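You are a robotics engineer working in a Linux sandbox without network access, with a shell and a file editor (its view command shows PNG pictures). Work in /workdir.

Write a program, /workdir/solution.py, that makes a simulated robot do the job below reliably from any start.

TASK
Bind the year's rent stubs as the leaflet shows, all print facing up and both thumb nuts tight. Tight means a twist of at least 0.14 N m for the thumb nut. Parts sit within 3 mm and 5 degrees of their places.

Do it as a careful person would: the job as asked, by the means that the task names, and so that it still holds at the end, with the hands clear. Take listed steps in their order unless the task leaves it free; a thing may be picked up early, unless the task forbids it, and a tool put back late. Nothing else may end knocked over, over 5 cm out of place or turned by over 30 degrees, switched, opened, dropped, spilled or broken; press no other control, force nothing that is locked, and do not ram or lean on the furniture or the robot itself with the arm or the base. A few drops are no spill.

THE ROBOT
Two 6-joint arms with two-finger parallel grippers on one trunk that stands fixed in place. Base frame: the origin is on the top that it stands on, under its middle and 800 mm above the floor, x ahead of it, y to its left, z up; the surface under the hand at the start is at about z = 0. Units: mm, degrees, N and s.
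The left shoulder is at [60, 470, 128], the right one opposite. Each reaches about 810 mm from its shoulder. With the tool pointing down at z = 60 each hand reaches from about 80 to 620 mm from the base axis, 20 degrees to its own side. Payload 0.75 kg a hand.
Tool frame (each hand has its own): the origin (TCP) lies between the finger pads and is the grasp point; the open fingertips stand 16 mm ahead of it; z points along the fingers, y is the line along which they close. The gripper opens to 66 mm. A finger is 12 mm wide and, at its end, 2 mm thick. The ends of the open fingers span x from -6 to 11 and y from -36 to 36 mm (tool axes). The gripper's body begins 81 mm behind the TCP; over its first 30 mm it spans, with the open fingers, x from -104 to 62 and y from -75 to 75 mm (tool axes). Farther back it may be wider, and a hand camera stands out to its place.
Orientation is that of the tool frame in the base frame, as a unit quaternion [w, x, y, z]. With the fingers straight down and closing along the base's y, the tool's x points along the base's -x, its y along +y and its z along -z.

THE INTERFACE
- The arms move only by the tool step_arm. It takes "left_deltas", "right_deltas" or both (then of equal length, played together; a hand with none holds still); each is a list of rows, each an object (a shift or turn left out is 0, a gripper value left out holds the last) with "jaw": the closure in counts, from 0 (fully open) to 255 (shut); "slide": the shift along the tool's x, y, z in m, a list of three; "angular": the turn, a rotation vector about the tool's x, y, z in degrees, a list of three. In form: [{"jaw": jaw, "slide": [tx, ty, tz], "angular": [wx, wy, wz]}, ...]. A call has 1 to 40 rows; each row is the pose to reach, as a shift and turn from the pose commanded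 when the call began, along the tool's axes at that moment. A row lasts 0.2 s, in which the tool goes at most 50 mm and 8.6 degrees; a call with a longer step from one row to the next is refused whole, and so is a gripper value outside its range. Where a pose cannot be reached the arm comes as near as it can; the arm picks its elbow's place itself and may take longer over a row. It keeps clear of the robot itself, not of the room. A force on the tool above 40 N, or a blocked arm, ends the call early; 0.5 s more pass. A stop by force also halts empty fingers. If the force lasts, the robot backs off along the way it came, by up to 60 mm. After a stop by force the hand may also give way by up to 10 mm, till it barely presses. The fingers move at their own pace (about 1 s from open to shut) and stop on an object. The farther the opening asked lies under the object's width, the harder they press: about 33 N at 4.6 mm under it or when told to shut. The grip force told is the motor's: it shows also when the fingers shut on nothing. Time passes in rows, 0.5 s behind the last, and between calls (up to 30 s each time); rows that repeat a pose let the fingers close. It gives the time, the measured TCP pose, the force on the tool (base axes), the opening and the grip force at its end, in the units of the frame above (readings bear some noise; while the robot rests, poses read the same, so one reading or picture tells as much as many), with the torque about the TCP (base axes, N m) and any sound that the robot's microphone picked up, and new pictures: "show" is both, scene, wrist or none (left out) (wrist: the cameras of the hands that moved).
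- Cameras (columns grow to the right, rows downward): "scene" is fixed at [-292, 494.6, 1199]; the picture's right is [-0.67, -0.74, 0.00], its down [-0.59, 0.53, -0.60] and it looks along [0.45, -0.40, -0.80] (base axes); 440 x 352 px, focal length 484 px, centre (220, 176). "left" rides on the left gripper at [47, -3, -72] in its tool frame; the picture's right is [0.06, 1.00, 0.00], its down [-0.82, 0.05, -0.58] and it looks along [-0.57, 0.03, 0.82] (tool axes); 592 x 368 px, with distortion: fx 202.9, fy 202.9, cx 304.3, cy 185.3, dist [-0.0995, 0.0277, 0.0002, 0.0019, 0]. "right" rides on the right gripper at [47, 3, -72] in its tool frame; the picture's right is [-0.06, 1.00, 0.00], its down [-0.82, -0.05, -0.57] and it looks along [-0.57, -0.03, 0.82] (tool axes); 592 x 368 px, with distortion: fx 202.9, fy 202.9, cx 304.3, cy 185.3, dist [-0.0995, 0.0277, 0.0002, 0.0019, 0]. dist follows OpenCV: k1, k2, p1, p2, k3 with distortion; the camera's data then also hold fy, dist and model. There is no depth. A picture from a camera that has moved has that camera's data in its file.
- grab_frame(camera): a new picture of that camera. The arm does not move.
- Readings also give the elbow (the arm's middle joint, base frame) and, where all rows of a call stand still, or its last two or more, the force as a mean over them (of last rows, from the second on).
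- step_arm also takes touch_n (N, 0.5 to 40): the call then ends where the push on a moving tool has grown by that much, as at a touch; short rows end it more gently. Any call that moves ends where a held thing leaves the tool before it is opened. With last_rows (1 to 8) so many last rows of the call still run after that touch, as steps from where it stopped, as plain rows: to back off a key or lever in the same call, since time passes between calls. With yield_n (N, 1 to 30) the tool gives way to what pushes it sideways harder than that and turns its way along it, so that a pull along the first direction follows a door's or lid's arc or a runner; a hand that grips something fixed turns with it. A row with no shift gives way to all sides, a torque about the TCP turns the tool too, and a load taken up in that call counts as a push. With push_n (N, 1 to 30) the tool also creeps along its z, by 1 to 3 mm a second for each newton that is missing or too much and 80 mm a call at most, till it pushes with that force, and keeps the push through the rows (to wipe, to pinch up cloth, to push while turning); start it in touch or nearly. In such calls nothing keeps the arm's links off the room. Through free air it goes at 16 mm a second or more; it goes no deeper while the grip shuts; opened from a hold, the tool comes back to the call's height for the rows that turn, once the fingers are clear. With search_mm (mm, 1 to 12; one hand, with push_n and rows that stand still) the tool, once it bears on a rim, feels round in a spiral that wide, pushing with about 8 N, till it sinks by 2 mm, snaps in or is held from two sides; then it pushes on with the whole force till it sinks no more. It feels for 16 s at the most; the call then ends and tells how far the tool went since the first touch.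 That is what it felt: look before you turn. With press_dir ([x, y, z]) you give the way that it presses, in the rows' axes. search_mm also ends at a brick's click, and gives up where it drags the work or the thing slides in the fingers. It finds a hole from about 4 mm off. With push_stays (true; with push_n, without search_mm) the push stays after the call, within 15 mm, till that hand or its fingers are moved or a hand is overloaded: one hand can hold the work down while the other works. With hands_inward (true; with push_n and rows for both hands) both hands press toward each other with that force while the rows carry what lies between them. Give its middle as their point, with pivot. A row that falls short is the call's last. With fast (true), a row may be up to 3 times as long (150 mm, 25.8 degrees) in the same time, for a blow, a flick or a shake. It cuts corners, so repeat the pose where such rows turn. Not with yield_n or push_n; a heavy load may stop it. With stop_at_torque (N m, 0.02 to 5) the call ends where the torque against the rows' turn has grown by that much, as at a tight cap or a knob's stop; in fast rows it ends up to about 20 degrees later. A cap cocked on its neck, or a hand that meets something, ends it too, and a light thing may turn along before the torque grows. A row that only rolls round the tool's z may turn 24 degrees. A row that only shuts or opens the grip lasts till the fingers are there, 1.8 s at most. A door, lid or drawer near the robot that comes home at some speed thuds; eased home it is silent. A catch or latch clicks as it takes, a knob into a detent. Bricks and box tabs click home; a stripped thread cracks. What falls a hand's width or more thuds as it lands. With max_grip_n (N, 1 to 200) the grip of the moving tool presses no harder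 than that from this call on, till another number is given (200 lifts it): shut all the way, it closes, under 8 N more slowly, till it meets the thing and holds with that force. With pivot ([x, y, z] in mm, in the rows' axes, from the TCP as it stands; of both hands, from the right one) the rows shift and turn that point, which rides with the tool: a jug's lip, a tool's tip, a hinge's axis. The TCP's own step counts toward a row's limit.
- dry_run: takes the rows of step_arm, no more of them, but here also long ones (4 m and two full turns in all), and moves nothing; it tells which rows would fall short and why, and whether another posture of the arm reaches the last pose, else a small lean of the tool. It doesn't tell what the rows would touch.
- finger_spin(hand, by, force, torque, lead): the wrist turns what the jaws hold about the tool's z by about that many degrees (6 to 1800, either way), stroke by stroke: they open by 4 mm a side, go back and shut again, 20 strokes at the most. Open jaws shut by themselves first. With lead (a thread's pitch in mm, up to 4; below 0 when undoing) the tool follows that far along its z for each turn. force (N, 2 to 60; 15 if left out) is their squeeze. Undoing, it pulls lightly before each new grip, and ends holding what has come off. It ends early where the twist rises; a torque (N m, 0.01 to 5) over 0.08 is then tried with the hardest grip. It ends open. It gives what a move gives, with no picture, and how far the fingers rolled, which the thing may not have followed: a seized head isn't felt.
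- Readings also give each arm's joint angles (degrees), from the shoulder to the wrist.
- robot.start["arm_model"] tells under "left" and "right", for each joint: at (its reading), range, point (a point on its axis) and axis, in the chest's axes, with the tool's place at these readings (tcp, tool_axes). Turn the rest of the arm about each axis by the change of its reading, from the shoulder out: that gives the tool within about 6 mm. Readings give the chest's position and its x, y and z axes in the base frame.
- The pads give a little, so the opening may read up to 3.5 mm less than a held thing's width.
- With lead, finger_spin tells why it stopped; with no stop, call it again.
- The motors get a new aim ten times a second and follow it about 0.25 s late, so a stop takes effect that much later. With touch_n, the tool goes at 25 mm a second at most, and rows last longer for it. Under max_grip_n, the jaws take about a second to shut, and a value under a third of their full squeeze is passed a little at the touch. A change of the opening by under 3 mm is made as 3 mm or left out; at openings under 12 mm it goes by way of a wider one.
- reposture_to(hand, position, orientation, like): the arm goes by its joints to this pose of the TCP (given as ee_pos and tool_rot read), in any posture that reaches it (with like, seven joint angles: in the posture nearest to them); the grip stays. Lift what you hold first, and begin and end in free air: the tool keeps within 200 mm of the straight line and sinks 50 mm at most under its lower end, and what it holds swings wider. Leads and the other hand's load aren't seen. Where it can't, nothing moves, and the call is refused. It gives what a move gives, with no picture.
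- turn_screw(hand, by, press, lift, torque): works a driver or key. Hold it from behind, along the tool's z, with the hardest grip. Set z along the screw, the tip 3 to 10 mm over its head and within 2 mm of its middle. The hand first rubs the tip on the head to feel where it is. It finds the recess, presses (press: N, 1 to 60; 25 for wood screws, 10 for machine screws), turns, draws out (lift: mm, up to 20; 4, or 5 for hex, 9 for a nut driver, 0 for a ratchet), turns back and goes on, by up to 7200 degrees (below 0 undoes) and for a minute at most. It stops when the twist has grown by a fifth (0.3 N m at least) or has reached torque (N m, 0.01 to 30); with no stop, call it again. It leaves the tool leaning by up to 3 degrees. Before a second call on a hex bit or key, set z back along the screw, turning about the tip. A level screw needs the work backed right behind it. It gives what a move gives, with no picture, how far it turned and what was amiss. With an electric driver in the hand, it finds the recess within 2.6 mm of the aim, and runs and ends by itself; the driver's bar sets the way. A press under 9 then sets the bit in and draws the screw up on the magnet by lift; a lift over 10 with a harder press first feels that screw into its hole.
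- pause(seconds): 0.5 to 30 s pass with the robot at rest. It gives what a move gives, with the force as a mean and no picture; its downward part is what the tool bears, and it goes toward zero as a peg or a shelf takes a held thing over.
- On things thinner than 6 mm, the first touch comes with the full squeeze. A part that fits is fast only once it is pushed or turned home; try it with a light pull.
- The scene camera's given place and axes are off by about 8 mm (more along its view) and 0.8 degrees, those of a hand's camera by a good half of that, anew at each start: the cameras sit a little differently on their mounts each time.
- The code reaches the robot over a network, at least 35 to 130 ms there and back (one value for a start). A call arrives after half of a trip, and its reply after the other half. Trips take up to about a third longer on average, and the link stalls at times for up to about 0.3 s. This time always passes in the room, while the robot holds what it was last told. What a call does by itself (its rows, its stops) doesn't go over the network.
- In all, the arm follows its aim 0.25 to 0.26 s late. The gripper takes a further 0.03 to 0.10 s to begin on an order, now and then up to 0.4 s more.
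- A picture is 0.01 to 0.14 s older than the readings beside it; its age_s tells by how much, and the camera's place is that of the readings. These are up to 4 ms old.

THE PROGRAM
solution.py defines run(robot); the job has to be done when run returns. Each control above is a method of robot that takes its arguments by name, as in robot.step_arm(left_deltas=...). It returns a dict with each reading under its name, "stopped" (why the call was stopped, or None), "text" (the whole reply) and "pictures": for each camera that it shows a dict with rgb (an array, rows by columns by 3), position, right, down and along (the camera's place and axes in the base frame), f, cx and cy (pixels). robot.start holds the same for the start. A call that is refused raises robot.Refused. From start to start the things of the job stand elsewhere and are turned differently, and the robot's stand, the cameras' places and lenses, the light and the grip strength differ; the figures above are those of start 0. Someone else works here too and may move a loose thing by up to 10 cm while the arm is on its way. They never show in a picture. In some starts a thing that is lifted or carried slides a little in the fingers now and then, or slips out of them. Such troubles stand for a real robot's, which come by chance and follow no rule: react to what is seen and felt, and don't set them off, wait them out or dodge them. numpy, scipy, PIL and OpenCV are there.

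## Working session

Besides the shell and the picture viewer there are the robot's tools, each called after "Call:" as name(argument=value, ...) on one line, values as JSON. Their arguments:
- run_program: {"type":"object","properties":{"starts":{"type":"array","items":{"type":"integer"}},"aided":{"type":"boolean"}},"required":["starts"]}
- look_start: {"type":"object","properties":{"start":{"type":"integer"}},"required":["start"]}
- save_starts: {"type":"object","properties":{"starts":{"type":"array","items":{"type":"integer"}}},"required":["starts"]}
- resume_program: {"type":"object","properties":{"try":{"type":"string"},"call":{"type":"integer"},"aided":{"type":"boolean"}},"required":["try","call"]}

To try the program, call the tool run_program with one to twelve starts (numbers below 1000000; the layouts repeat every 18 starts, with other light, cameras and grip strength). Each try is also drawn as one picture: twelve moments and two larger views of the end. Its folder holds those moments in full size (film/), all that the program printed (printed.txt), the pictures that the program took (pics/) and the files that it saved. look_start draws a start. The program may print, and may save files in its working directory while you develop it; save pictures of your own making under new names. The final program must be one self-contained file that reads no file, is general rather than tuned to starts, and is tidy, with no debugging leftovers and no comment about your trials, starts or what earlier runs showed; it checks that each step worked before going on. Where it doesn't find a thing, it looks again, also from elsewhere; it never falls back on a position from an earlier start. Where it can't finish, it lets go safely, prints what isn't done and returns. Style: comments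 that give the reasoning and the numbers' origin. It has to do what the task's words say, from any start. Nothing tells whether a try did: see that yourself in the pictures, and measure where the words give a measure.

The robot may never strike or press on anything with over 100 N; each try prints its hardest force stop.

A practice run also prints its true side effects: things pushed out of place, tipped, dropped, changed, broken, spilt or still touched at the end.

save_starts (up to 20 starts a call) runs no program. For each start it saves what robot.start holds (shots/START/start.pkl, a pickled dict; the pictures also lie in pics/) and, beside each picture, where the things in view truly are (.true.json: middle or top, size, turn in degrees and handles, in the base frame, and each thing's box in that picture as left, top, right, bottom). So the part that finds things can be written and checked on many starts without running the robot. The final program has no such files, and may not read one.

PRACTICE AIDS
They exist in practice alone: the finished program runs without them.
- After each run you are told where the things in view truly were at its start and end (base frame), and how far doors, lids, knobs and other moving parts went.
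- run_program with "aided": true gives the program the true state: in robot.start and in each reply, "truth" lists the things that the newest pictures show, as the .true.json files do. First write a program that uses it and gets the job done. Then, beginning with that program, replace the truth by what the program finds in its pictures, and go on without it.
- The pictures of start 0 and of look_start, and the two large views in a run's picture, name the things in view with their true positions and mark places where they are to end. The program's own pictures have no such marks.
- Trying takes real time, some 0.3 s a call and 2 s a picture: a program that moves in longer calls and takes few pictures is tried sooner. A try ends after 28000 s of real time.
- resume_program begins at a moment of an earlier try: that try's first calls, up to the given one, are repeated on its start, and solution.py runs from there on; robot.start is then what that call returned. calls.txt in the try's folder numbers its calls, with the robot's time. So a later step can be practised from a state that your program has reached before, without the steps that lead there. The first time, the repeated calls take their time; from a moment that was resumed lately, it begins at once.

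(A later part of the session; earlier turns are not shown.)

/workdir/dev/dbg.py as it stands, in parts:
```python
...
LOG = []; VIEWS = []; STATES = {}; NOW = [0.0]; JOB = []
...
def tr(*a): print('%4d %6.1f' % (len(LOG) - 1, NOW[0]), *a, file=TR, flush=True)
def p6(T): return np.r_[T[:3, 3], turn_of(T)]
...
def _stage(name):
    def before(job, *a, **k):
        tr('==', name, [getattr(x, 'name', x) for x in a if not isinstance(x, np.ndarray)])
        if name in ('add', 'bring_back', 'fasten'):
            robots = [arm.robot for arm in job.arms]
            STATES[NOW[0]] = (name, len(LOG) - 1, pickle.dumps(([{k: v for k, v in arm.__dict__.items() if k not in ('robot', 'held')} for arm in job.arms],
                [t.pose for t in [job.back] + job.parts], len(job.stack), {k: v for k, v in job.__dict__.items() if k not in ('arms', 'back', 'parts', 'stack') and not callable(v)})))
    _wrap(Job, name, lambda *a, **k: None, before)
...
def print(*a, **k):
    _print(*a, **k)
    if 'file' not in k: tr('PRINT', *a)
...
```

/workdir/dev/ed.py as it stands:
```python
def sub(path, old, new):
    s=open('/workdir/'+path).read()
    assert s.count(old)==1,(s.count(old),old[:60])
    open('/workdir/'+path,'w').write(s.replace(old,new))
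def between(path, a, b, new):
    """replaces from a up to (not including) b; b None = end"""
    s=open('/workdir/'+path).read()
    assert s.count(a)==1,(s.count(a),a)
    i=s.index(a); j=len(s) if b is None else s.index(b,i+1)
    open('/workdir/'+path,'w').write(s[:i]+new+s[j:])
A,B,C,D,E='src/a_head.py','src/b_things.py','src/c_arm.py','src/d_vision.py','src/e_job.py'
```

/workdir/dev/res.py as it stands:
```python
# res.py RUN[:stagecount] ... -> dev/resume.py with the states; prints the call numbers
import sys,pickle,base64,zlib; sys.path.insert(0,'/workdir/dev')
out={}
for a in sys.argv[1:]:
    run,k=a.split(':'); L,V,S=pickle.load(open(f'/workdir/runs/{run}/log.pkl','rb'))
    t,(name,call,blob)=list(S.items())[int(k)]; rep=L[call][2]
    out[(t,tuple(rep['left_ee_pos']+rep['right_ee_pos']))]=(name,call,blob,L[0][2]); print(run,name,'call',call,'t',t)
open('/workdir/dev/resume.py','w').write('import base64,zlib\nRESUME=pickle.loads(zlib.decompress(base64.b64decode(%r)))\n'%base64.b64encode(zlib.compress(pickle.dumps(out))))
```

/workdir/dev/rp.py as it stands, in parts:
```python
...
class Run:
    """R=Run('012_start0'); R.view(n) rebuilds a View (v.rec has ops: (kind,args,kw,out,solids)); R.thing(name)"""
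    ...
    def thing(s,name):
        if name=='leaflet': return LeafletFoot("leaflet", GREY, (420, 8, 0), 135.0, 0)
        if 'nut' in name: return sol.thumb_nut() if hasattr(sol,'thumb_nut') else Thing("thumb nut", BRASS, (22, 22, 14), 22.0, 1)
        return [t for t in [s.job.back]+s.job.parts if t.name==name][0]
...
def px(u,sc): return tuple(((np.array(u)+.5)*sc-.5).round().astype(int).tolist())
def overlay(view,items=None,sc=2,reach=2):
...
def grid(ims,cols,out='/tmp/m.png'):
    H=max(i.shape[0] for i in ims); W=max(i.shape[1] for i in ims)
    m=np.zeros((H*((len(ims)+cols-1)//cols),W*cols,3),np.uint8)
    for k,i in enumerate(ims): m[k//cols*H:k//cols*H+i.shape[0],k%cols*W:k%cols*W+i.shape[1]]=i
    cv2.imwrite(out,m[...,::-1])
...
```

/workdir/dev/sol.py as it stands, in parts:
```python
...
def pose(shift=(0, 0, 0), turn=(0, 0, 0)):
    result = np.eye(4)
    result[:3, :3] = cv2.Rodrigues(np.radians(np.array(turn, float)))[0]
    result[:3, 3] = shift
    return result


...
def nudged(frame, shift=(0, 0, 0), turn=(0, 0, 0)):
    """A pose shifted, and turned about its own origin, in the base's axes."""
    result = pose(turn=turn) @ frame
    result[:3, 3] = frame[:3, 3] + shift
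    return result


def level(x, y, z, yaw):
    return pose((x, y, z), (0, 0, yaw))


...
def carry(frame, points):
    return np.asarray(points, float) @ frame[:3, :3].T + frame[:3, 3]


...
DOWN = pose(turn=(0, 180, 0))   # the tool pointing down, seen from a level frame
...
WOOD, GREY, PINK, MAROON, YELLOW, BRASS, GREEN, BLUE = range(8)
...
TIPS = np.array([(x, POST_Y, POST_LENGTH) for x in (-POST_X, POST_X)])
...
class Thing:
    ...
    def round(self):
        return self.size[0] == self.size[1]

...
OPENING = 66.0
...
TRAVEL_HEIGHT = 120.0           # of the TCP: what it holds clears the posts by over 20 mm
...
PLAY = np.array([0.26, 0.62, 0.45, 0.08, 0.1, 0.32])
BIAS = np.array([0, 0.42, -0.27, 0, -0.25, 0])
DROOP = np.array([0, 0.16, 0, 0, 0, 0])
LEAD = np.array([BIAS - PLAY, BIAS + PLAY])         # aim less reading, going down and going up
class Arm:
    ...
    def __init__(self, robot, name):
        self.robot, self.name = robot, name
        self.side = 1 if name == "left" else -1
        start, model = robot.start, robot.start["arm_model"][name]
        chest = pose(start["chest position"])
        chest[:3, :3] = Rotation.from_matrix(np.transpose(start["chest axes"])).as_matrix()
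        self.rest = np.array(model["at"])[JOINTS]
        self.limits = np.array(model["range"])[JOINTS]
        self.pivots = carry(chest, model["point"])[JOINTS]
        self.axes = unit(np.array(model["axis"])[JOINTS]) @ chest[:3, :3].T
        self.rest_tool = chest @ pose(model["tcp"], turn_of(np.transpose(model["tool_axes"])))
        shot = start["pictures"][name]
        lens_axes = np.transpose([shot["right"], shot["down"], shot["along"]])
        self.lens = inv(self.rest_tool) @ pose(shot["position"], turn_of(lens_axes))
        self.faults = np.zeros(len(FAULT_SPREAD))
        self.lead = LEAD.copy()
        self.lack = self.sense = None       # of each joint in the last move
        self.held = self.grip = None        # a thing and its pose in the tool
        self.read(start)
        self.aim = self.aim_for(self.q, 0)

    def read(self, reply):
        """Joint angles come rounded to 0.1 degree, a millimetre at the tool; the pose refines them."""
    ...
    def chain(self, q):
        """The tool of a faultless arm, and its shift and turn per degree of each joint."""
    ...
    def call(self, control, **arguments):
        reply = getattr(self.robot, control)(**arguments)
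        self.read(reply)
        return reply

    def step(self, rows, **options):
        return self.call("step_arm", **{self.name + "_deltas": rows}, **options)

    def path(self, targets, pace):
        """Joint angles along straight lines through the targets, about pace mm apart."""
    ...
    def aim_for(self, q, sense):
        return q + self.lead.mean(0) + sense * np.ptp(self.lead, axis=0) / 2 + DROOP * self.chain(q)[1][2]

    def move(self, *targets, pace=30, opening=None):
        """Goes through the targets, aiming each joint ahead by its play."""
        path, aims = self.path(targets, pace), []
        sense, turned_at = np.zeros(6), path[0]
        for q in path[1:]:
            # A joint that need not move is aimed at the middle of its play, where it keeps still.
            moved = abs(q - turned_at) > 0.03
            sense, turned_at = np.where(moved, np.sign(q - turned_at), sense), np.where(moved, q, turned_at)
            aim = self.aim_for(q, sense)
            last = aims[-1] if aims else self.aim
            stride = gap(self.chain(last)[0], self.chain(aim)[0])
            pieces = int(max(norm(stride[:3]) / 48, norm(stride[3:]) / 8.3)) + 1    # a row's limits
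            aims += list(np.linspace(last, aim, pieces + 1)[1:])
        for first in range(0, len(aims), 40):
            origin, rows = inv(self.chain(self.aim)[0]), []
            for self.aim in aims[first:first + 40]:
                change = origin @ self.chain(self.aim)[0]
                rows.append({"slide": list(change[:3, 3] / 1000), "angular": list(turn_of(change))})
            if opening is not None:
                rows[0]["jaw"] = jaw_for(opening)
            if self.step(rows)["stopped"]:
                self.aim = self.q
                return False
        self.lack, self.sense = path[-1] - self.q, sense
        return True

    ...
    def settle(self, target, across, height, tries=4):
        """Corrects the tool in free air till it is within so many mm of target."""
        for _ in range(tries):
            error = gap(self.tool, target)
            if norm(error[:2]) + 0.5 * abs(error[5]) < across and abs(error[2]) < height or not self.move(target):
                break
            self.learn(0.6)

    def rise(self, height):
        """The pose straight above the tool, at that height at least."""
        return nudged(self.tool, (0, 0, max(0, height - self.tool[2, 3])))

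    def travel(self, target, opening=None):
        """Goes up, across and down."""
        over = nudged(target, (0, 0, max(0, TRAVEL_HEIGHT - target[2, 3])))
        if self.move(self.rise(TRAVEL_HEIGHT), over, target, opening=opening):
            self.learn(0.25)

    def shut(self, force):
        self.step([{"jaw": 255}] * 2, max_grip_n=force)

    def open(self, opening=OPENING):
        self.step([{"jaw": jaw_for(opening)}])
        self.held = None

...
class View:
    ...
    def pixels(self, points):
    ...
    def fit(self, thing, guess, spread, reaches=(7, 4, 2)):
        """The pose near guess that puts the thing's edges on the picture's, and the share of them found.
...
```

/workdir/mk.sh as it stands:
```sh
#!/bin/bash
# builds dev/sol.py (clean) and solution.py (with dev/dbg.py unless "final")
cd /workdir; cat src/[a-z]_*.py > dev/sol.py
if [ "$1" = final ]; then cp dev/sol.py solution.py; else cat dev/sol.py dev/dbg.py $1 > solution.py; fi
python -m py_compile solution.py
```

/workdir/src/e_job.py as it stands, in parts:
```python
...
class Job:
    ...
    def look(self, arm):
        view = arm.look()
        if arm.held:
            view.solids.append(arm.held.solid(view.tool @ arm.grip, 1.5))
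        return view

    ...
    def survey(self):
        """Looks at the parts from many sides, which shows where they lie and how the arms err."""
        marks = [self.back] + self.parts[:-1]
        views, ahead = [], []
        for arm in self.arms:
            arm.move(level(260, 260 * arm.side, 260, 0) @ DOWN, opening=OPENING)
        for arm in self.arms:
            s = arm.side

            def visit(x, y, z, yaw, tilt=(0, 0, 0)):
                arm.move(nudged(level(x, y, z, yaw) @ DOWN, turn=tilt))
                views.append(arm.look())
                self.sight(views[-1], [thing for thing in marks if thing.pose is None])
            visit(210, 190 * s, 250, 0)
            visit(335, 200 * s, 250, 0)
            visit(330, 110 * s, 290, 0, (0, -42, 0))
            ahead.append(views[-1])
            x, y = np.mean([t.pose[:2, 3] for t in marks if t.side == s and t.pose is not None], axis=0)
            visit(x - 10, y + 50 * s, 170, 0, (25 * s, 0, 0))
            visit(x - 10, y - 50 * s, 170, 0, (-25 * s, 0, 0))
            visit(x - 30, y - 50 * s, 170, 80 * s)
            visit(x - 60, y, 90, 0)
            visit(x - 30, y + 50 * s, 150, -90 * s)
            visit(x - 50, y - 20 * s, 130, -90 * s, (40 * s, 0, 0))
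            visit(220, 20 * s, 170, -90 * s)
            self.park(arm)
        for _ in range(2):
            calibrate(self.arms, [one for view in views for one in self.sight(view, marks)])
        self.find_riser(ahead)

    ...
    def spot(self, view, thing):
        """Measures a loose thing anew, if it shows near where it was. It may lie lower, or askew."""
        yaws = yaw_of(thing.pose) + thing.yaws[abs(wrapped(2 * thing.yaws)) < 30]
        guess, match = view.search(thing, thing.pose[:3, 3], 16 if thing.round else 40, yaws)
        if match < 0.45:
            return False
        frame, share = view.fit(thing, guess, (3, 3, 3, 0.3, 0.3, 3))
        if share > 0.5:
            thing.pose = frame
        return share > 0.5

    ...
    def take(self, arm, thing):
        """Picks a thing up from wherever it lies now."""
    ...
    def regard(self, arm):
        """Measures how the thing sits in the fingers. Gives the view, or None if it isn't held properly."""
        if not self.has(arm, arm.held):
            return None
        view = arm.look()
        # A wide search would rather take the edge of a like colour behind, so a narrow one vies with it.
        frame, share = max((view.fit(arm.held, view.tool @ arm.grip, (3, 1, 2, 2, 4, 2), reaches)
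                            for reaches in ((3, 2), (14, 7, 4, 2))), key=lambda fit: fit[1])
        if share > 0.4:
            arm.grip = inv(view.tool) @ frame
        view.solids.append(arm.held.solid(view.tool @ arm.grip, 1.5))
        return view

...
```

View /tmp/m.png

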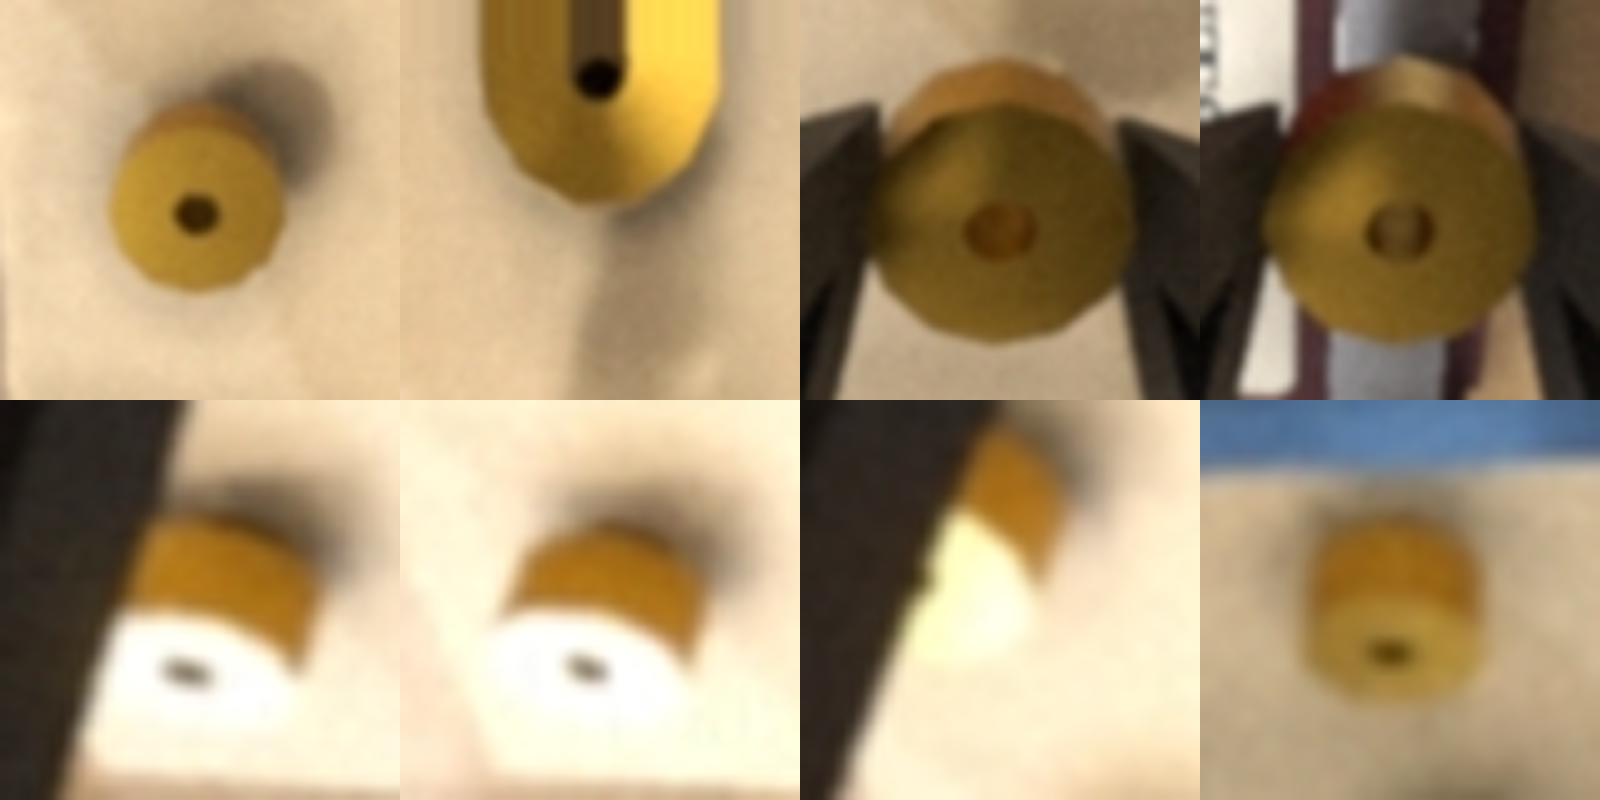

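```bash
cd /workdir && cat > /tmp/a.py <<'E'
import sys; sys.path.insert(0,'/workdir/dev')
from rp import *
R=Run('018_start0'); arm=R.job.arms[0]
for i,(n,kw,rep) in enumerate(R.L):
    if 'dbg' in rep and i>34:
        d=rep['dbg']; print(i,'q',d['q'].round(0),'aim-q',d['aim']-d['q'],'lack',d['want']-d['q'],rep['left_ft_torque'])
print(R.L[45][2]['text']); print(d['lead']); print(R.L[49][2]['text'][-300:])
E
python /tmp/a.py; sed -n '274,279p' runs/018_start0/calls.txt | cut -c1-150; cat dev/play.py
```

```text
36 q [ 47. -23. 123.  -0.  80. -48.] aim-q [-0.21 -0.65 -0.18  0.14 -0.04 -0.12] lack [ 0.02  0.1  -0.08  0.08 -0.02  0.22] [-0.02, -0.07, 0.07]
37 q [ 72.  31.  70.   0.  80. -25.] aim-q [ 0.15 -0.31  0.26 -0.08 -0.41  0.45] lack [-0.14  0.06  0.37 -0.14 -0.16  0.21] [0.05, 0.0, -0.08]
39 q [ 76.  28.  74.  -0.  78. -20.] aim-q [-0.07 -0.54  0.28 -0.01 -0.6   0.34] lack [-0.34 -0.22  0.34  0.09 -0.34  0.08] [0.1, -0.03, -0.03]
41 q [ 81.  26.  78.  -0.  77. -16.] aim-q [-0.15 -0.22 -0.14  0.08 -0.49  0.18] lack [-0.34  0.13 -0.13  0.03 -0.21 -0.09] [0.1, 0.04, -0.04]
43 q [ 74.  56.  23.  -0. 101. -22.] aim-q [ -0.26  11.03 -24.62  -0.05  12.09  -0.15] lack [ 0.03 -0.69  1.35 -0.03 -0.42  0.17] [0.08, -0.01, 0.11]
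45 q [ 81.  49.  40.  -0.  93. -16.] aim-q [ -0.12  26.06 -56.99   0.04  28.71  -0.02] lack [-0.25 -2.14  0.72  0.06  0.09 -0.28] [0.05, 0.01, -0.12]
47 q [ 47. -22. 122.  -0.  80. -47.] aim-q [-0.49 -0.6   0.05  0.23 -0.09 -0.43] lack [-0.18 -0.57  0.52  0.17 -0.24 -0.11] [-0.05, -0.08, 0.13]
50 q [ 55.  -2. 109.  -0.  74. -39.] aim-q [ 0.1  -0.16 -1.09  0.05 -0.02  0.14] lack [ 0.04 -1.04  0.25  0.14  0.04 -0.09] [0.07, 0.08, -0.13]
51 q [ 42. -17. 124.  -0.  73. -52.] aim-q [-0.31 -0.84 -0.04  0.14  0.13 -0.54] lack [ 0.03 -0.6   0.36  0.07 -0.01 -0.21] [-0.06, -0.05, 0.08]
52 q [ 49.  -9. 117.  -0.  73. -45.] aim-q [ 0.18 -0.32 -0.94  0.19 -0.19  0.13] lack [ 0.12 -1.31  0.4   0.12 -0.13 -0.1 ] [0.07, 0.05, -0.11]
54 q [ 55.  -2. 109.  -0.  74. -39.] aim-q [ 0.18 -0.3  -0.95  0.02 -0.11  0.44] lack [ 0.12 -1.18  0.39 -0.05 -0.24  0.21] [-0.03, -0.09, -0.13]
55 q [ 42. -17. 124.  -0.  73. -52.] aim-q [-0.21 -0.84 -0.14  0.02  0.12 -0.18] lack [ 0.13 -0.6   0.25  0.1  -0.01  0.15] [-0.02, 0.03, 0.06]
56 q [ 49.  -9. 117.  -0.  73. -45.] aim-q [ 0.41 -0.08 -1.26  0.06  0.09  0.42] lack [ 0.35 -1.07  0.08 -0.02  0.15  0.19] [0.04, 0.01, -0.14]
57 q [ 61.  -8. 102.  -0.  87.  57.] aim-q [ 0.33 -0.27 -1.18  0.07  0.12  0.42] lack [ 0.27 -1.21  0.16 -0.   -0.01  0.19] [0.07, 0.09, -0.11]
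59 q [ 61.   6. 115.  -0.  60. -33.] aim-q [ 0.12 -0.16 -0.15  0.21  0.11 -0.71] lack [-0.   -0.69  0.23  0.29  0.17 -0.39] [0.02, 0.05, 0.16]
62 q [ 62.  13. 116.  -0.  52. -32.] aim-q [ 0.33  0.37  0.49  0.08 -1.32  0.32] lack [ 0.21  0.04  0.84 -0.   -1.27  0.08] [0.29, -0.16, 0.07]
63 q [ 62.  13. 116.  -0.  52. -32.] aim-q [ 0.27  0.41  0.41  0.14 -1.19  0.2 ] lack [ 0.16  0.08  0.76  0.13 -1.14 -0.04] [0.32, -0.13, 0.08]
64 q [ 62.  13. 116.  -0.  52. -32.] aim-q [ 0.3   0.53  0.58  0.31 -1.18 -0.37] lack [ 0.11  0.15  0.65  0.22 -0.93 -0.01] [0.29, -0.14, 0.12]
65 q [ 62.  12. 116.  -0.  52. -32.] aim-q [ 0.33  0.76  0.6   0.4  -1.03 -0.1 ] lack [ 0.09  0.29  0.44  0.27 -0.61 -0.03] [0.38, -0.17, 0.12]
67 q [ 62.  10. 114.  -0.  57. -32.] aim-q [ 0.2  -1.52 -1.    0.24  0.01 -0.29] lack [-0.09 -0.94  0.04  0.07  0.06  0.08] [-0.08, -0.08, 0.1]
69 q [ 72.  32.  70.   0.  80. -25.] aim-q [ 0.17 -0.58  0.13 -0.03 -0.37  0.5 ] lack [-0.12 -0.83 -0.19 -0.21  0.16  0.28] [0.07, -0.04, -0.1]
time_s: 451.3
left_ee_pos: [151.6, -83.3, 83.2]
left_tool_rot: [-0.011, 0.746, 0.666, 0.009]
left_force: [2.6, -19.0, 1.0]
left_ft_torque: [0.05, 0.01, -0.12]
left_width: 65.6
left_finger_force: 0.1
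left_joint angles: [80.6, 49.4, 0.0, 39.6, -0.1, 92.7, -15.9]
left_elbow: [103.0, 206.9, 278.0]
right_ee_pos: [223.5, -303.4, 183.4]
right_tool_rot: [0.002, 0.744, -0.668, 0.031]
right_force: [3.2, 4.8, 1.1]
right_ft_torque: [0.05, -0.06, -0.02]
right_width: 65.9
right_finger_force: 0.0
right_joint angles: [48.6, -23.0, 0.0, 121.6, -3.6, 81.7, -47.1]
right_elbow: [19.0, -517.0, 426.8]
left joints allow a turn about the tool's z of: [160.0, -190.0]
chest position: [-0.0, 0.0, 128.0]
chest axes: [[1.0, 0.0, 0.0], [0.0, 1.0, 0.0], [0.0, 0.0, 1.0]]
[[-0.26  0.41 -1.03 -0.02 -0.53 -0.37]
 [ 0.28  1.64  0.32  0.18 -0.06  0.22]]
force: [2.2, 4.4, 1.4]
right_ft_torque: [0.08, -0.04, 0.03]
right_width: 65.9
right_finger_force: 0.0
right_joint angles: [48.6, -23.0, 0.0, 121.6, -3.6, 81.7, -47.1]
right_elbow: [19.0, -517.0, 426.8]
chest position: [-0.0, 0.0, 128.0]
chest axes: [[1.0, 0.0, 0.0], [0.0, 1.0, 0.0], [0.0, 0.0, 1.0]]
274 437.4 s step_arm
275 437.5 s grab_frame
276 441.0 s step_arm
277 444.2 s step_arm
278 444.4 s grab_frame
279 445.8 s step_arm
import sys; sys.path.insert(0,'dev')
from rp import *
for run in sys.argv[1:]:
    R=Run(run)
    for arm in R.job.arms:
        rows=[]; prev=None
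        for name,kw,rep in R.L:
            d=rep.get('dbg')
            if d and d['arm']==arm.name and not rep['stopped']:
                sense=np.round((d['aim']-d['want']-d['lead'].mean(0))/(np.ptp(d['lead'],axis=0)/2)).clip(-1,1)
                moved=abs(d['q']-prev)>0.08 if prev is not None else np.ones(6,bool)
                rows.append((d['aim']-d['q'],sense*moved,arm.chain(d['q'])[1][2],np.ones(6)*len(kw[arm.name+'_deltas']))); prev=d['q']
        if len(rows)<15: continue
        Y,S,G,N=np.transpose(rows,(1,0,2)); out=[]
        for j in range(6):
            m=S[:,j]!=0; g=G[m,j]-[0,-7.5,6,0,0,0][j]*0-np.mean(G[m,j])
            X=np.c_[np.ones(m.sum()),S[m,j]] 
            if j in (1,): X=np.c_[X,g,g*S[m,j]]
            c=np.linalg.lstsq(X,Y[m,j],rcond=None)[0]; out.append(' '.join('%5.2f'%x for x in c)+' (%.2f)'%np.std(Y[m,j]-X@c))
        print(run[4:],arm.name[0],len(rows),'g%.1f'%G[:,1].mean(),'|'.join(out))
```

```bash
cd /workdir
cat > /tmp/e.py <<'E'
import sys; sys.path.insert(0,'/workdir/dev')
from ed import *
sub(C,'''        self.read(start)
        self.aim = self.aim_for(self.q, 0)
''','''        self.read(start)
        self.aim, self.aim_known = self.q, False
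''')
sub(C,'''    def move(self, *targets''','''    def reset_aim(self):
        """Rows count from the pose last commanded. At the start and after a stop it has to be set anew."""
        self.aim, self.aim_known = self.aim_for(self.q, 0), True
        tool = self.chain(self.aim)[0]
        self.call("reposture_to", hand=self.name, position=list(tool[:3, 3]), like=list(np.insert(self.aim, 2, 0)),
                  orientation=list(np.roll(Rotation.from_matrix(tool[:3, :3]).as_quat(), 1)))

    def move(self, *targets''')
sub(C,'''                self.aim = self.q
                return False''','''                self.aim, self.aim_known = self.q, False
                return False''')
sub(C,'''        over = nudged(target, (0, 0, max(0, TRAVEL_HEIGHT - target[2, 3])))
''','''        if not self.aim_known:
            self.move(self.rise(TRAVEL_HEIGHT))
            self.reset_aim()
        over = nudged(target, (0, 0, max(0, TRAVEL_HEIGHT - target[2, 3])))
''')
sub(C,'BIAS = np.array([0, 0.42, -0.27, 0, -0.25, 0])','BIAS = np.array([0, 0.25, -0.55, 0, -0.1, 0])')
sub(E,'arm.move(level(260, 260 * arm.side, 260, 0) @ DOWN, opening=OPENING)','arm.travel(level(260, 260 * arm.side, 260, 0) @ DOWN, opening=OPENING)')
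sub(E,'(3, 3, 3, 0.3, 0.3, 3))','(3, 3, 0.05 if thing.round else 3, 0.3, 0.3, 3))')
E
python /tmp/e.py
cat > dev/x1.py <<'E'
def work(self):
    self.fasten()
def txt(rep): tr('R', ' | '.join(l for l in rep['text'].split('\n') if not l.startswith(('right', 'chest', 'left_elbow', 'left_tool', 'left_joint'))))
def truth(arm):
    rep = arm.robot.grab_frame(camera='scene')
    tr('TRUTH', [(t['name'], t['centre'], t['yaw'], t['tilt'], t.get('foot_top_z')) for t in (rep['truth']['things'] if isinstance(rep['truth'], dict) else rep['truth']) if t['name'] in ('thumb nut', 'binder back', 'clamp bar')])
def fasten(self):
    arm = self.arms[0]
    for a in self.arms: a.aim_known = False; a.lead = LEAD.copy()
    nut = Thing("thumb nut", BRASS, (21.4, 21.4, 14), 22.0, 1)
    bar = self.parts[-1]
    self.take(arm, nut)
    post = lambda: carry(self.back.pose, TIPS[0])
    arm.travel(self.back.pose @ level(-40 + 40, 15, 69 + 30, 0) @ DOWN)
    view = self.regard(arm); tr('GRIP', p6(arm.grip))
    view.fit(bar, self.back.pose @ pose((0, 15, 57.4)), (3, 3, 1, .1, .1, 3))
    view.fit(self.parts[-2], self.back.pose @ pose((0, 0, 53.4)), (3, 3, 1, .1, .1, 3))
    def over(h): return self.back.pose @ level(-40, 15, 69 + 14 + h, 0) @ DOWN @ pose(-arm.grip[:3, 3])
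    arm.move(over(12), over(4), pace=15); arm.settle(over(3), 0.7, 1.5)
    for d in (1, 4, 8):
        arm.move(over(-d), pace=2); self.regard(arm); tr('GRIP', p6(arm.grip))
    truth(arm)
    for k in range(3):
        txt(arm.step([{"angular": [0, 0, 10 * (i + 1)]} for i in range(5)])); tr('TOOL', p6(arm.tool)); arm.look()
    truth(arm)
    for k in range(2):
        txt(arm.call('finger_spin', hand='left', by=720, force=15, torque=0.07, lead=0.8)); tr('TOOL', p6(arm.tool)); arm.look()
        truth(arm)
Job.work = work; Job.fasten = fasten; _stage('fasten')
E
python dev/res.py 018_start0:-1 && ./mk.sh "dev/x1.py dev/resume.py"
```

```text
018_start0 fasten call 36 t 441.0
```

Call:
resume_program(try="018_start0", call=276, aided=true)

```text
start 0: the program ran to its end; ended at 568 s after 38 calls; force stops 0; side effects: binder cover is still touched; picture: runs/019_start0/film.png
truly, at the start (base frame, mm): binder back middle [264.0, -3.0, 37.0], turned -99.0 degrees; stub block middle [391.0, 313.0, 14.0], turned -89.0 degrees; divider middle [358.0, -339.0, 16.0], turned -96.0 degrees; stub block middle [309.0, 176.0, 14.0], turned -89.0 degrees; divider middle [290.0, -195.0, 16.0], turned -96.0 degrees; stub block middle [392.0, 177.0, 14.0], turned -89.0 degrees; divider middle [373.0, -204.0, 16.0], turned -96.0 degrees; stub block middle [308.0, 312.0, 14.0], turned -89.0 degrees; divider middle [276.0, -330.0, 16.0], turned -96.0 degrees; binder cover middle [208.0, -181.0, 17.0], turned -96.0 degrees; clamp bar middle [225.0, 312.0, 17.0], turned -89.0 degrees; thumb nut middle [223.0, 225.0, 15.0], turned 172.0 degrees; thumb nut middle [226.0, 157.0, 15.0], turned -89.0 degrees; divider board middle [283.0, -260.0, 8.0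], turned -96.0 degrees; stub board middle [308.0, 242.0, 8.0], turned -89.0 degrees; binder leaflet middle [631.0, -6.0, 268.0], turned -89.0 degrees
truly, at the end (base frame, mm): binder back middle [194.0, -11.0, 37.0], turned -90.0 degrees; stub block middle [193.0, -12.0, 12.0], turned -90.0 degrees; divider middle [194.0, -14.0, 18.0], turned -90.0 degrees; stub block middle [194.0, -10.0, 24.0], turned -90.0 degrees; divider middle [194.0, -15.0, 30.0], turned -90.0 degrees; stub block middle [193.0, -11.0, 37.0], turned -90.0 degrees; divider middle [194.0, -16.0, 43.0], turned -90.0 degrees; stub block middle [193.0, -12.0, 49.0], turned -90.0 degrees; divider middle [193.0, -16.0, 55.0], turned -90.0 degrees; binder cover middle [193.0, -12.0, 58.0], turned -90.0 degrees; clamp bar middle [209.0, -11.0, 61.0], turned 91.0 degrees; thumb nut middle [223.0, 225.0, 15.0], turned 172.0 degrees; thumb nut middle [209.0, 29.0, 75.0], turned 122.0 degrees; divider board middle [283.0, -260.0, 8.0], turned -96.0 degrees; stub board middle [308.0, 242.0, 8.0], turned -89.0 degrees; receipt pad middle [265.0, -571.0, 3.0], turned -86.0 degrees
truly, parts that move: punch waste drawer slides from 0 (shut) to 120 (open) mm: 0 at the start, 0 to 0 on the way, 0 at the end
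cpu 1
```

```bash
cd /workdir; cut -c1-520 runs/019_start0/trace.txt | grep -v TEXT; python dev/rp.py 019_start0 3 0.8 3 4 6 7 10 11
```

```text
   0  441.0 == fasten []
   0  441.0 == take ['left', 'thumb nut']
   0  441.0 == find ['left', 'thumb nut']
   1  441.8    move l [220. 301. 180.] err [ 0.    0.2  -0.01  0.08  0.   -0.01] F [3.1, -2.9, 1.7] w 65.6 
   3  446.7    move l [210. 200. 220.] err [-0.84  0.01 -1.63  0.33  0.34 -0.13] F [-1.1, 6.0, -3.7] w 65.6 
   4  446.7 v0 search thumb nut [228. 158.   0.] match 0.88
   5  451.4    move l [228. 166.  72.] err [-0.4  -0.6   0.14 -0.15 -0.11 -0.39] F [0.1, -1.1, 2.6] w 65.6 
   6  451.4 v1 search thumb nut [228. 160.   0.] match 0.94
   6  451.4 v1 fit thumb nut z 22.0 d [ 0.59 -3.19 -0.   -0.05 -0.   -0.04] share 0.72
   8  454.8    move l [229. 157.  27.] err [ 0.71 -1.03  1.51 -0.16 -0.05 -0.09] F [1.4, -0.6, 2.6] w 31.7 
   9  455.6    move l [229. 157.  27.] err [ 0.72 -1.34  0.6  -0.19 -0.05 -0.09] F [0.9, -0.9, 2.8] w 31.7 
  10  457.1    shut 21.1
  11  458.7    move l [229. 157.  57.] err [-0.21 -0.56 -0.1  -0.09  0.   -0.03] F [-0.9, 0.7, -4.3] w 21.1 
  12  458.7 v2 fit thumb nut z 50.2 d [ 0.48 -0.38 -1.77 -0.8  -1.21 -0.01] share 0.84
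  12  458.7 v2 fit thumb nut z 50.1 d [ 0.61 -0.4  -1.79 -0.81 -0.41  0.05] share 0.82
  13  461.5    move l [217.  -2. 105.] err [-0.89  1.73  1.7   0.12 -0.16  0.07] F [0.8, 0.6, 2.2] w 21.1 
  14  461.5 v3 fit thumb nut z 99.2 d [-0.07  0.06 -0.3  -0.2   1.34  0.01] share 0.61
  14  461.5 GRIP [  0.64   0.42   7.55 126.98 126.69   1.31]
  14  461.5 v3 fit clamp bar z 63.0 d [-0.49 -1.07 -0.44  0.    0.   -0.35] share 0.96
  14  461.5 v3 fit cover z 60.2 d [-0.76 -0.62  0.83 -0.    0.02 -1.66] share 0.43
  15  463.2    move l [218.  38. 101.] err [ 0.8   0.97 -5.35  0.49  0.09  0.24] F [1.7, -5.3, 0.5] w 21.1 
  16  464.0    move l [218.  38. 100.] err [ 0.99  0.5  -2.64  0.47  0.09  0.15] F [0.6, 0.5, -4.7] w 21.1 
  17  464.8    move l [218.  38. 100.] err [ 0.57 -1.65  0.18 -0.34 -0.12  0.07] F [4.4, -10.7, 0.0] w 21.1 
  18  465.7    move l [218.  38. 100.] err [-0.12  0.03 -0.14 -0.17 -0.08 -0.12] F [3.5, -10.4, 0.3] w 21.1 
  19  467.1    move l [218.  38.  96.] err [-0.1  -0.82 -0.35 -0.26  0.06  0.05] F [0.3, -1.5, 2.2] w 21.1 
  20  467.1 v4 fit thumb nut z 86.5 d [-0.08 -0.72 -1.19 -1.23 -1.28 -0.04] share 0.77
  20  467.1 v4 fit thumb nut z 86.6 d [-0.02 -0.63 -1.02 -1.12 -0.55  0.06] share 0.70
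  20  467.1 GRIP [ -0.1    0.34   8.72 125.7  125.46   1.24]
  21  468.7    move l [218.  38.  94.] err [-0.1  -0.48  0.46 -0.28 -0.16 -0.25] F [3.1, -10.2, 0.1] w 21.1 
  22  468.7 v5 fit thumb nut z 85.2 d [ 0.01 -0.06 -0.24 -0.3  -0.02  0.02] share 0.73
  22  468.7 GRIP [ -0.24   0.33   9.08 125.31 125.     1.25]
  23  470.5    move l [218.  39.  90.] err [ 0.09 -0.92  4.1  -0.48  0.01  0.18] F [0.3, -1.2, 8.8] w 21.1 
  24  470.5 v6 fit thumb nut z 85.1 d [ 0.1   0.02 -0.03 -0.09  1.37  0.  ] share 0.70
  24  470.5 v6 fit thumb nut z 85.2 d [-0.1   0.11  0.1  -0.22  0.32  0.03] share 0.69
  24  470.5 GRIP [ -0.22   0.44   9.1  125.9  125.66   2.86]
  25  470.5 TRUTH [('binder back', [200.0, -2.0, 37.0], -92.0, 0, [0.0, 75.0]), ('clamp bar', [214.0, -3.0, 61.0], 88.0, 0, [59.0, 63.0]), ('thumb nut', [223.0, 225.0, 15.0], 172.0, 0, [8.0, 22.0]), ('thumb nut', [217.0, 39.0, 82.0], -91.0, 1, [74.0, 89.0])]
  26  472.4 R time_s: 472.4 | left_ee_pos: [216.4, 36.7, 85.1] | left_force: [-1.3, -1.4, 2.0] | left_ft_torque: [-0.11, -0.01, 0.08] | left_width: 21.1 | left_finger_force: 18.8 | left joints allow a turn about the tool's z of: [100.0, -250.0]
  26  472.4 TOOL [217.02  37.42  89.58 169.6   59.55  -0.63]
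  28  474.2 R time_s: 474.2 | left_ee_pos: [216.2, 38.0, 83.8] | left_force: [-1.4, 1.0, 0.1] | left_ft_torque: [-0.08, -0.05, 0.1] | left_width: 21.1 | left_finger_force: 18.0 | left joints allow a turn about the tool's z of: [50.0, -300.0]
  28  474.2 TOOL [216.83  38.7   88.26 179.1  -17.63  -0.49]
  30  475.9 R time_s: 475.9 | left_ee_pos: [217.0, 38.8, 83.4] | left_force: [0.0, -1.2, 1.8] | left_ft_torque: [0.01, 0.05, 0.11] | left_width: 21.1 | left_finger_force: 18.4 | left joints allow a turn about the tool's z of: [0.0, -350.0]
  30  475.9 TOOL [ 217.63   39.49   87.86 -155.38   90.59    0.23]
  32  475.9 TRUTH [('binder back', [200.0, -2.0, 37.0], -92.0, 0, [0.0, 75.0]), ('clamp bar', [216.0, -3.0, 61.0], 87.0, 0, [59.0, 63.0]), ('thumb nut', [223.0, 225.0, 15.0], 172.0, 0, [8.0, 22.0]), ('thumb nut', [218.0, 37.0, 75.0], 120.0, 1, [68.0, 83.0])]
  33  499.4 R time_s: 499.4 | left_ee_pos: [215.0, 39.9, 83.1] | left_force: [1.7, -1.6, 0.4] | left_ft_torque: [0.01, 0.14, 0.07] | left_width: 21.1 | left_finger_force: 12.4 | fingers rolled: 3.0 | strokes: 3 | stopped: the arm has no room for the strokes
  33  499.4 TOOL [ 215.6    40.59   87.54 -153.63   91.56    0.02]
  35  499.4 TRUTH [('binder back', [200.0, -3.0, 37.0], -92.0, 0, [0.0, 75.0]), ('clamp bar', [215.0, -3.0, 61.0], 87.0, 0, [59.0, 63.0]), ('thumb nut', [223.0, 225.0, 15.0], 172.0, 0, [8.0, 22.0]), ('thumb nut', [216.0, 37.0, 75.0], 120.0, 0, [68.0, 82.0])]
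  36  567.7 R time_s: 567.7 | left_ee_pos: [224.2, 39.8, 73.2] | left_force: [2.5, 2.7, 4.5] | left_mean force: [2.49, 2.52, 4.52] | left_ft_torque: [-0.12, 0.04, 0.01] | left_width: 65.1 | left_finger_force: 0.0 | fingers rolled: 3.0 | strokes: 3
  36  567.7 TOOL [ 224.88   40.41   77.63 -152.74   91.38   -0.92]
  38  567.7 TRUTH [('binder back', [194.0, -11.0, 37.0], -90.0, 0, [0.0, 75.0]), ('clamp bar', [209.0, -11.0, 61.0], 91.0, 0, [59.0, 63.0]), ('thumb nut', [223.0, 225.0, 15.0], 172.0, 0, [8.0, 22.0]), ('thumb nut', [209.0, 29.0, 75.0], 122.0, 0, [68.0, 82.0])]
  38  567.7 PRINT cpu 1
```

View /tmp/m.png

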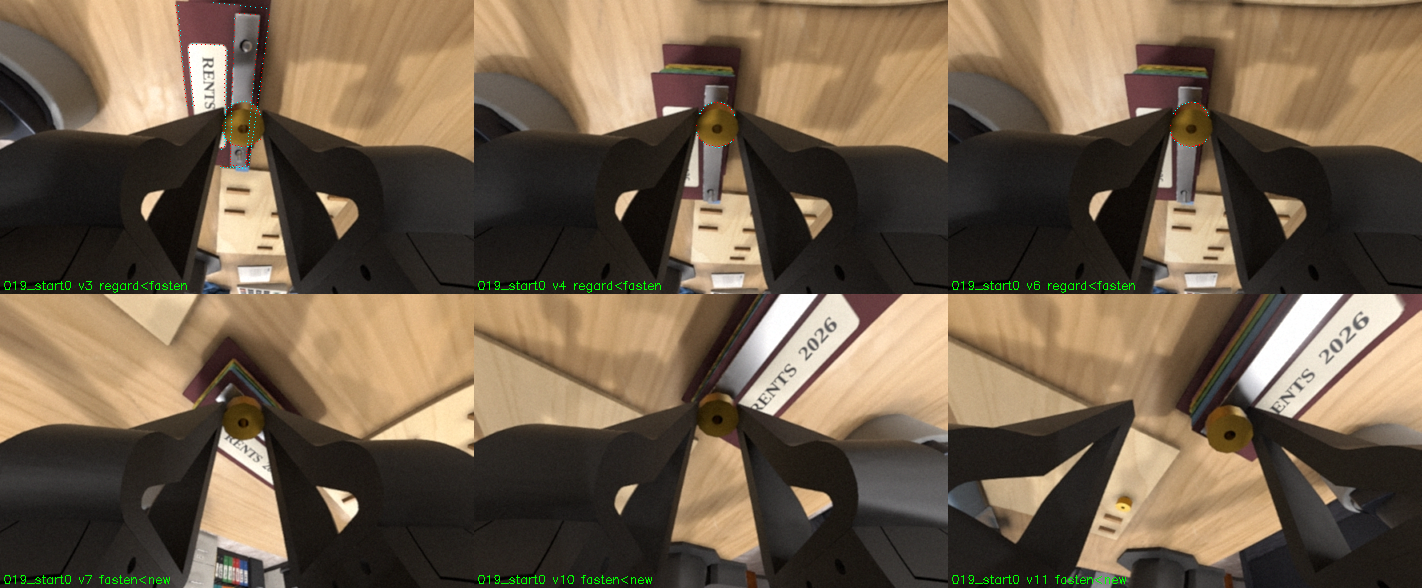

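```bash
cd /workdir
cat > /tmp/a.py <<'E'
import sys; sys.path.insert(0,'/workdir/dev')
from rp import *
R=Run('018_start0'); R2=Run('019_start0'); ims=[]
def crop(v,u,h,sc): return cv2.resize(cv2.getRectSubPix(v.rgb,(2*h,2*h),tuple(map(float,u))),None,fx=sc,fy=sc,interpolation=cv2.INTER_CUBIC)
for r,n,k in ((R,12,0),(R,13,0),(R,14,0),(R,15,1),(R,12,1),(R2,3,0)):
    v=r.view(n); ims.append(crop(v,v.pixels(carry(v.rec['back'],TIPS[k])),22,6))
for r,n in ((R,18),(R2,1),(R2,2),(R2,3),(R2,4),(R2,7)):
    v=r.view(n)
    if v.rec['held']: g=v.tool@level(0,0,5.5,0)@DOWN
    else: g=v.rec['ops'][0][3][0]
    for d in (20,20.5,21,21.4):
        t=Thing('nut',BRASS,(d,d,14),22,1); f,s=v.fit(t,g,(3,3,3,.1,.1,.1)); f2,s2=v.fit(t,g,(3,3,.05,.1,.1,.1)); print(n,d,p6(inv(g)@f)[:3],round(s,2),p6(inv(g)@f2)[:3],round(s2,2))
    im=overlay(v,[(t,f2)],4); u=np.array(px(v.pixels(carry(f2,(0,0,-5))),4)); ims.append(im[u[1]-132:u[1]+132,u[0]-132:u[0]+132])
grid(ims,6)
E
python /tmp/a.py
```

```text
18 20 [ 0.33 -2.72  1.23] 0.94 [ 0.3  -3.23  0.  ] 0.92
18 20.5 [ 0.39 -3.45 -0.56] 0.97 [ 0.4  -3.22 -0.  ] 0.94
18 21 [ 0.44 -4.14 -2.3 ] 0.94 [ 0.44 -3.16 -0.  ] 0.89
18 21.4 [ 0.48 -4.66 -3.61] 0.94 [ 0.47 -3.   -0.  ] 0.78
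1 20 [ 0.4  -2.6   1.44] 0.92 [ 0.38 -3.21  0.  ] 0.92
1 20.5 [ 0.47 -3.32 -0.37] 0.92 [ 0.46 -3.18 -0.  ] 0.94
1 21 [ 0.53 -4.11 -2.3 ] 0.94 [ 0.54 -3.2  -0.  ] 0.94
1 21.4 [ 0.6  -4.59 -3.55] 0.97 [ 0.59 -3.2  -0.  ] 0.72
2 20 [-2.3   0.62  1.85] 0.8 [-1.42  0.75  0.01] 0.73
2 20.5 [-1.55  0.57  0.4 ] 0.85 [-1.38  0.6   0.  ] 0.85
2 21 [-0.83  0.64 -1.  ] 0.85 [-1.32  0.6  -0.  ] 0.79
2 21.4 [-0.23  0.62 -2.17] 0.75 [-1.33  0.58 -0.01] 0.62
3 20 [-1.07  0.73 -0.08] 0.58 [-1.16  0.72  0.  ] 0.61
3 20.5 [-0.56  0.72 -1.18] 0.61 [-1.43  0.41 -0.  ] 0.61
3 21 [-0.26  0.62 -2.06] 0.62 [-1.71  0.35 -0.  ] 0.58
3 21.4 [ 0.34  0.63 -3.22] 0.62 [-1.98  0.46 -0.  ] 0.48
4 20 [-1.23  0.55  0.15] 0.74 [-1.17  0.55  0.  ] 0.74
4 20.5 [-0.45  0.56 -1.39] 0.76 [-1.19  0.41 -0.  ] 0.77
4 21 [ 0.26  0.58 -2.8 ] 0.76 [-1.32  0.25 -0.  ] 0.45
4 21.4 [ 0.78  0.56 -3.88] 0.75 [-1.74  0.41 -0.  ] 0.52
7 20 [-1.96  0.55  1.45] 0.74 [-1.12  0.82  0.  ] 0.76
7 20.5 [-1.24  0.56  0.02] 0.76 [-1.23  0.48  0.  ] 0.76
7 21 [-0.67  0.46 -1.14] 0.81 [-1.32  0.33 -0.  ] 0.82
7 21.4 [-0.08  0.47 -2.25] 0.81 [-1.44  0.34 -0.  ] 0.52
```

View /tmp/m.png

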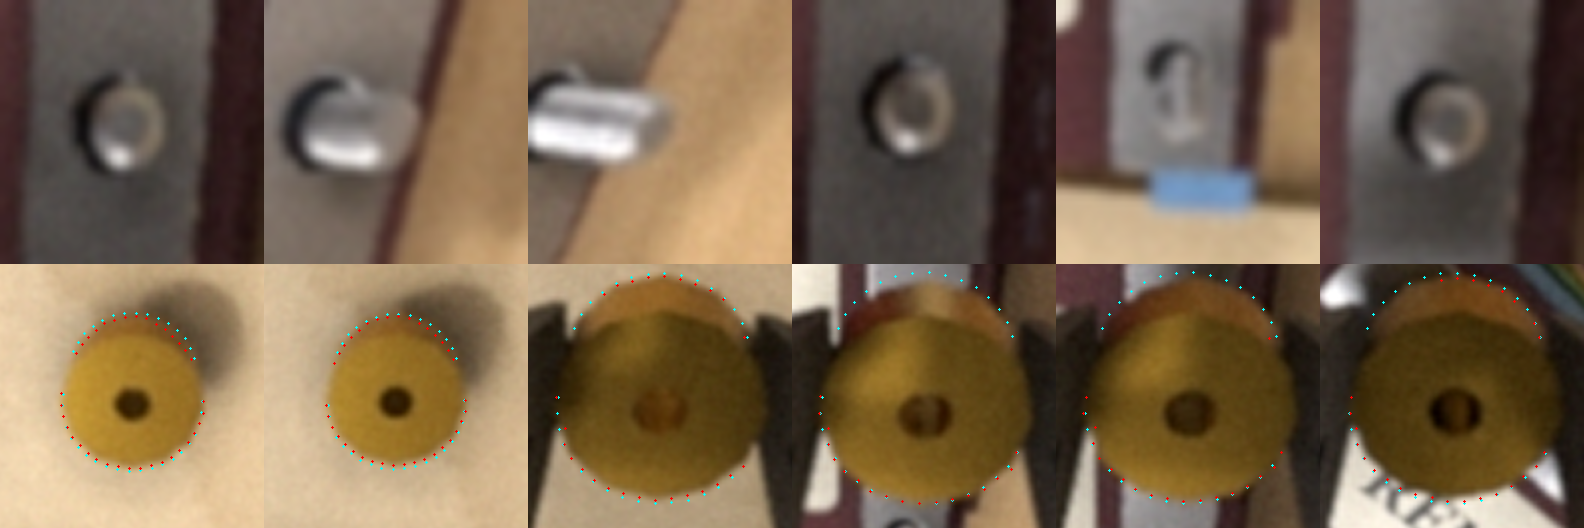

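```bash
cd /workdir && cat > /tmp/e.py <<'E'
import sys; sys.path.insert(0,'/workdir/dev')
from ed import *
sub(C,'self.aim, self.aim_known = self.q, False\n                return','self.aim, self.aim_known = self.aim_for(self.q, 0), False\n                return')
sub(C,'self.aim, self.aim_known = self.q, False','self.aim, self.aim_known = self.aim_for(self.q, 0), False')
sub(C,'pace=30, opening=None):','pace=30, opening=None, **options):')
sub(C,'if self.step(rows)["stopped"]','if self.step(rows, **options)["stopped"]')
sub(E,'(3, 1, 2, 2, 4, 2), reaches)','(3, 3, 0.05, 1, 1, 1) if arm.held.round else (3, 1, 2, 2, 4, 2), reaches)')
between('dev/x1.py','    nut = Thing','Job.work','''    nut = Thing("thumb nut", BRASS, (20.6, 20.6, 14), 22.0, 1)
    bar = self.parts[-1]
    self.take(arm, nut)
    arm.travel(self.back.pose @ level(-40 + 40, 15, 69 + 30, 0) @ DOWN)
    view = self.regard(arm); tr('GRIP', p6(arm.grip))
    f, s = view.fit(bar, self.back.pose @ pose((0, 15, 57.4)), (3, 3, .05, .1, .1, 3))
    self.back.pose = f @ pose((0, -15, -57.4))
    def over(h, yaw=0): return self.back.pose @ level(-40, 15, 69 + 14 + h, yaw) @ DOWN @ pose(-arm.grip[:3, 3])
    arm.move(over(12, 170), over(4, 170), pace=35); arm.settle(over(3, 170), 0.7, 1.5)
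    for d, yaw in ((3, 170), (6, 120), (8, 60), (8, -50), (8, -150)):
        arm.move(over(-d, yaw), pace=2 if yaw == 170 else 36); tr('TOOL', p6(arm.tool), arm.q[5], LOG[-1][2]['left_ft_torque']); truth(arm)
    for k in range(8):
        d = over(0)[2, 3] - arm.tool[2, 3]
        arm.open(32); arm.move(over(-d, 170), pace=36); arm.look(); arm.shut(20)
        for yaw in (60, -50, -150):
            ok = arm.move(over(-d - 1.5, yaw), pace=36, stop_at_torque=0.06); tr('TOOL', p6(arm.tool), arm.q[5], LOG[-1][2]['left_ft_torque'])
            if not ok: break
        truth(arm)
        if not ok: break
    arm.look()
''')
E
python /tmp/e.py; ./mk.sh "dev/x1.py dev/resume.py"
```

```text
(no output)
```

Call:
resume_program(try="018_start0", call=276, aided=true)

```text
start 0: the program ran to its end; ended at 588 s after 64 calls; force stops 0; side effects: binder bar is still touched; binder nut1 is still touched; picture: runs/020_start0/film.png
truly, at the start (base frame, mm): binder back middle [264.0, -3.0, 37.0], turned -99.0 degrees; stub block middle [391.0, 313.0, 14.0], turned -89.0 degrees; divider middle [358.0, -339.0, 16.0], turned -96.0 degrees; stub block middle [309.0, 176.0, 14.0], turned -89.0 degrees; divider middle [290.0, -195.0, 16.0], turned -96.0 degrees; stub block middle [392.0, 177.0, 14.0], turned -89.0 degrees; divider middle [373.0, -204.0, 16.0], turned -96.0 degrees; stub block middle [308.0, 312.0, 14.0], turned -89.0 degrees; divider middle [276.0, -330.0, 16.0], turned -96.0 degrees; binder cover middle [208.0, -181.0, 17.0], turned -96.0 degrees; clamp bar middle [225.0, 312.0, 17.0], turned -89.0 degrees; thumb nut middle [223.0, 225.0, 15.0], turned 172.0 degrees; thumb nut middle [226.0, 157.0, 15.0], turned -89.0 degrees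; divider board middle [283.0, -260.0, 8.0], turned -96.0 degrees; stub board middle [308.0, 242.0, 8.0], turned -89.0 degrees; binder leaflet middle [631.0, -6.0, 268.0], turned -89.0 degrees
truly, at the end (base frame, mm): binder back middle [200.0, 1.0, 37.0], turned -98.0 degrees; stub block middle [199.0, 0.0, 12.0], turned -97.0 degrees; divider middle [199.0, -2.0, 18.0], turned -98.0 degrees; stub block middle [200.0, 2.0, 24.0], turned -98.0 degrees; divider middle [200.0, -3.0, 30.0], turned -98.0 degrees; stub block middle [199.0, 1.0, 37.0], turned -97.0 degrees; divider middle [200.0, -4.0, 43.0], turned -97.0 degrees; stub block middle [199.0, 1.0, 49.0], turned -97.0 degrees; divider middle [199.0, -3.0, 55.0], turned -98.0 degrees; binder cover middle [199.0, 2.0, 58.0], turned -98.0 degrees; clamp bar middle [214.0, -2.0, 61.0], turned 82.0 degrees; thumb nut middle [223.0, 225.0, 15.0], turned 172.0 degrees; thumb nut middle [220.0, 39.0, 72.0], turned -161.0 degrees; divider board middle [283.0, -260.0, 8.0], turned -96.0 degrees; stub board middle [308.0, 242.0, 8.0], turned -89.0 degrees; receipt pad middle [265.0, -571.0, 3.0], turned -86.0 degrees
cpu 2
```

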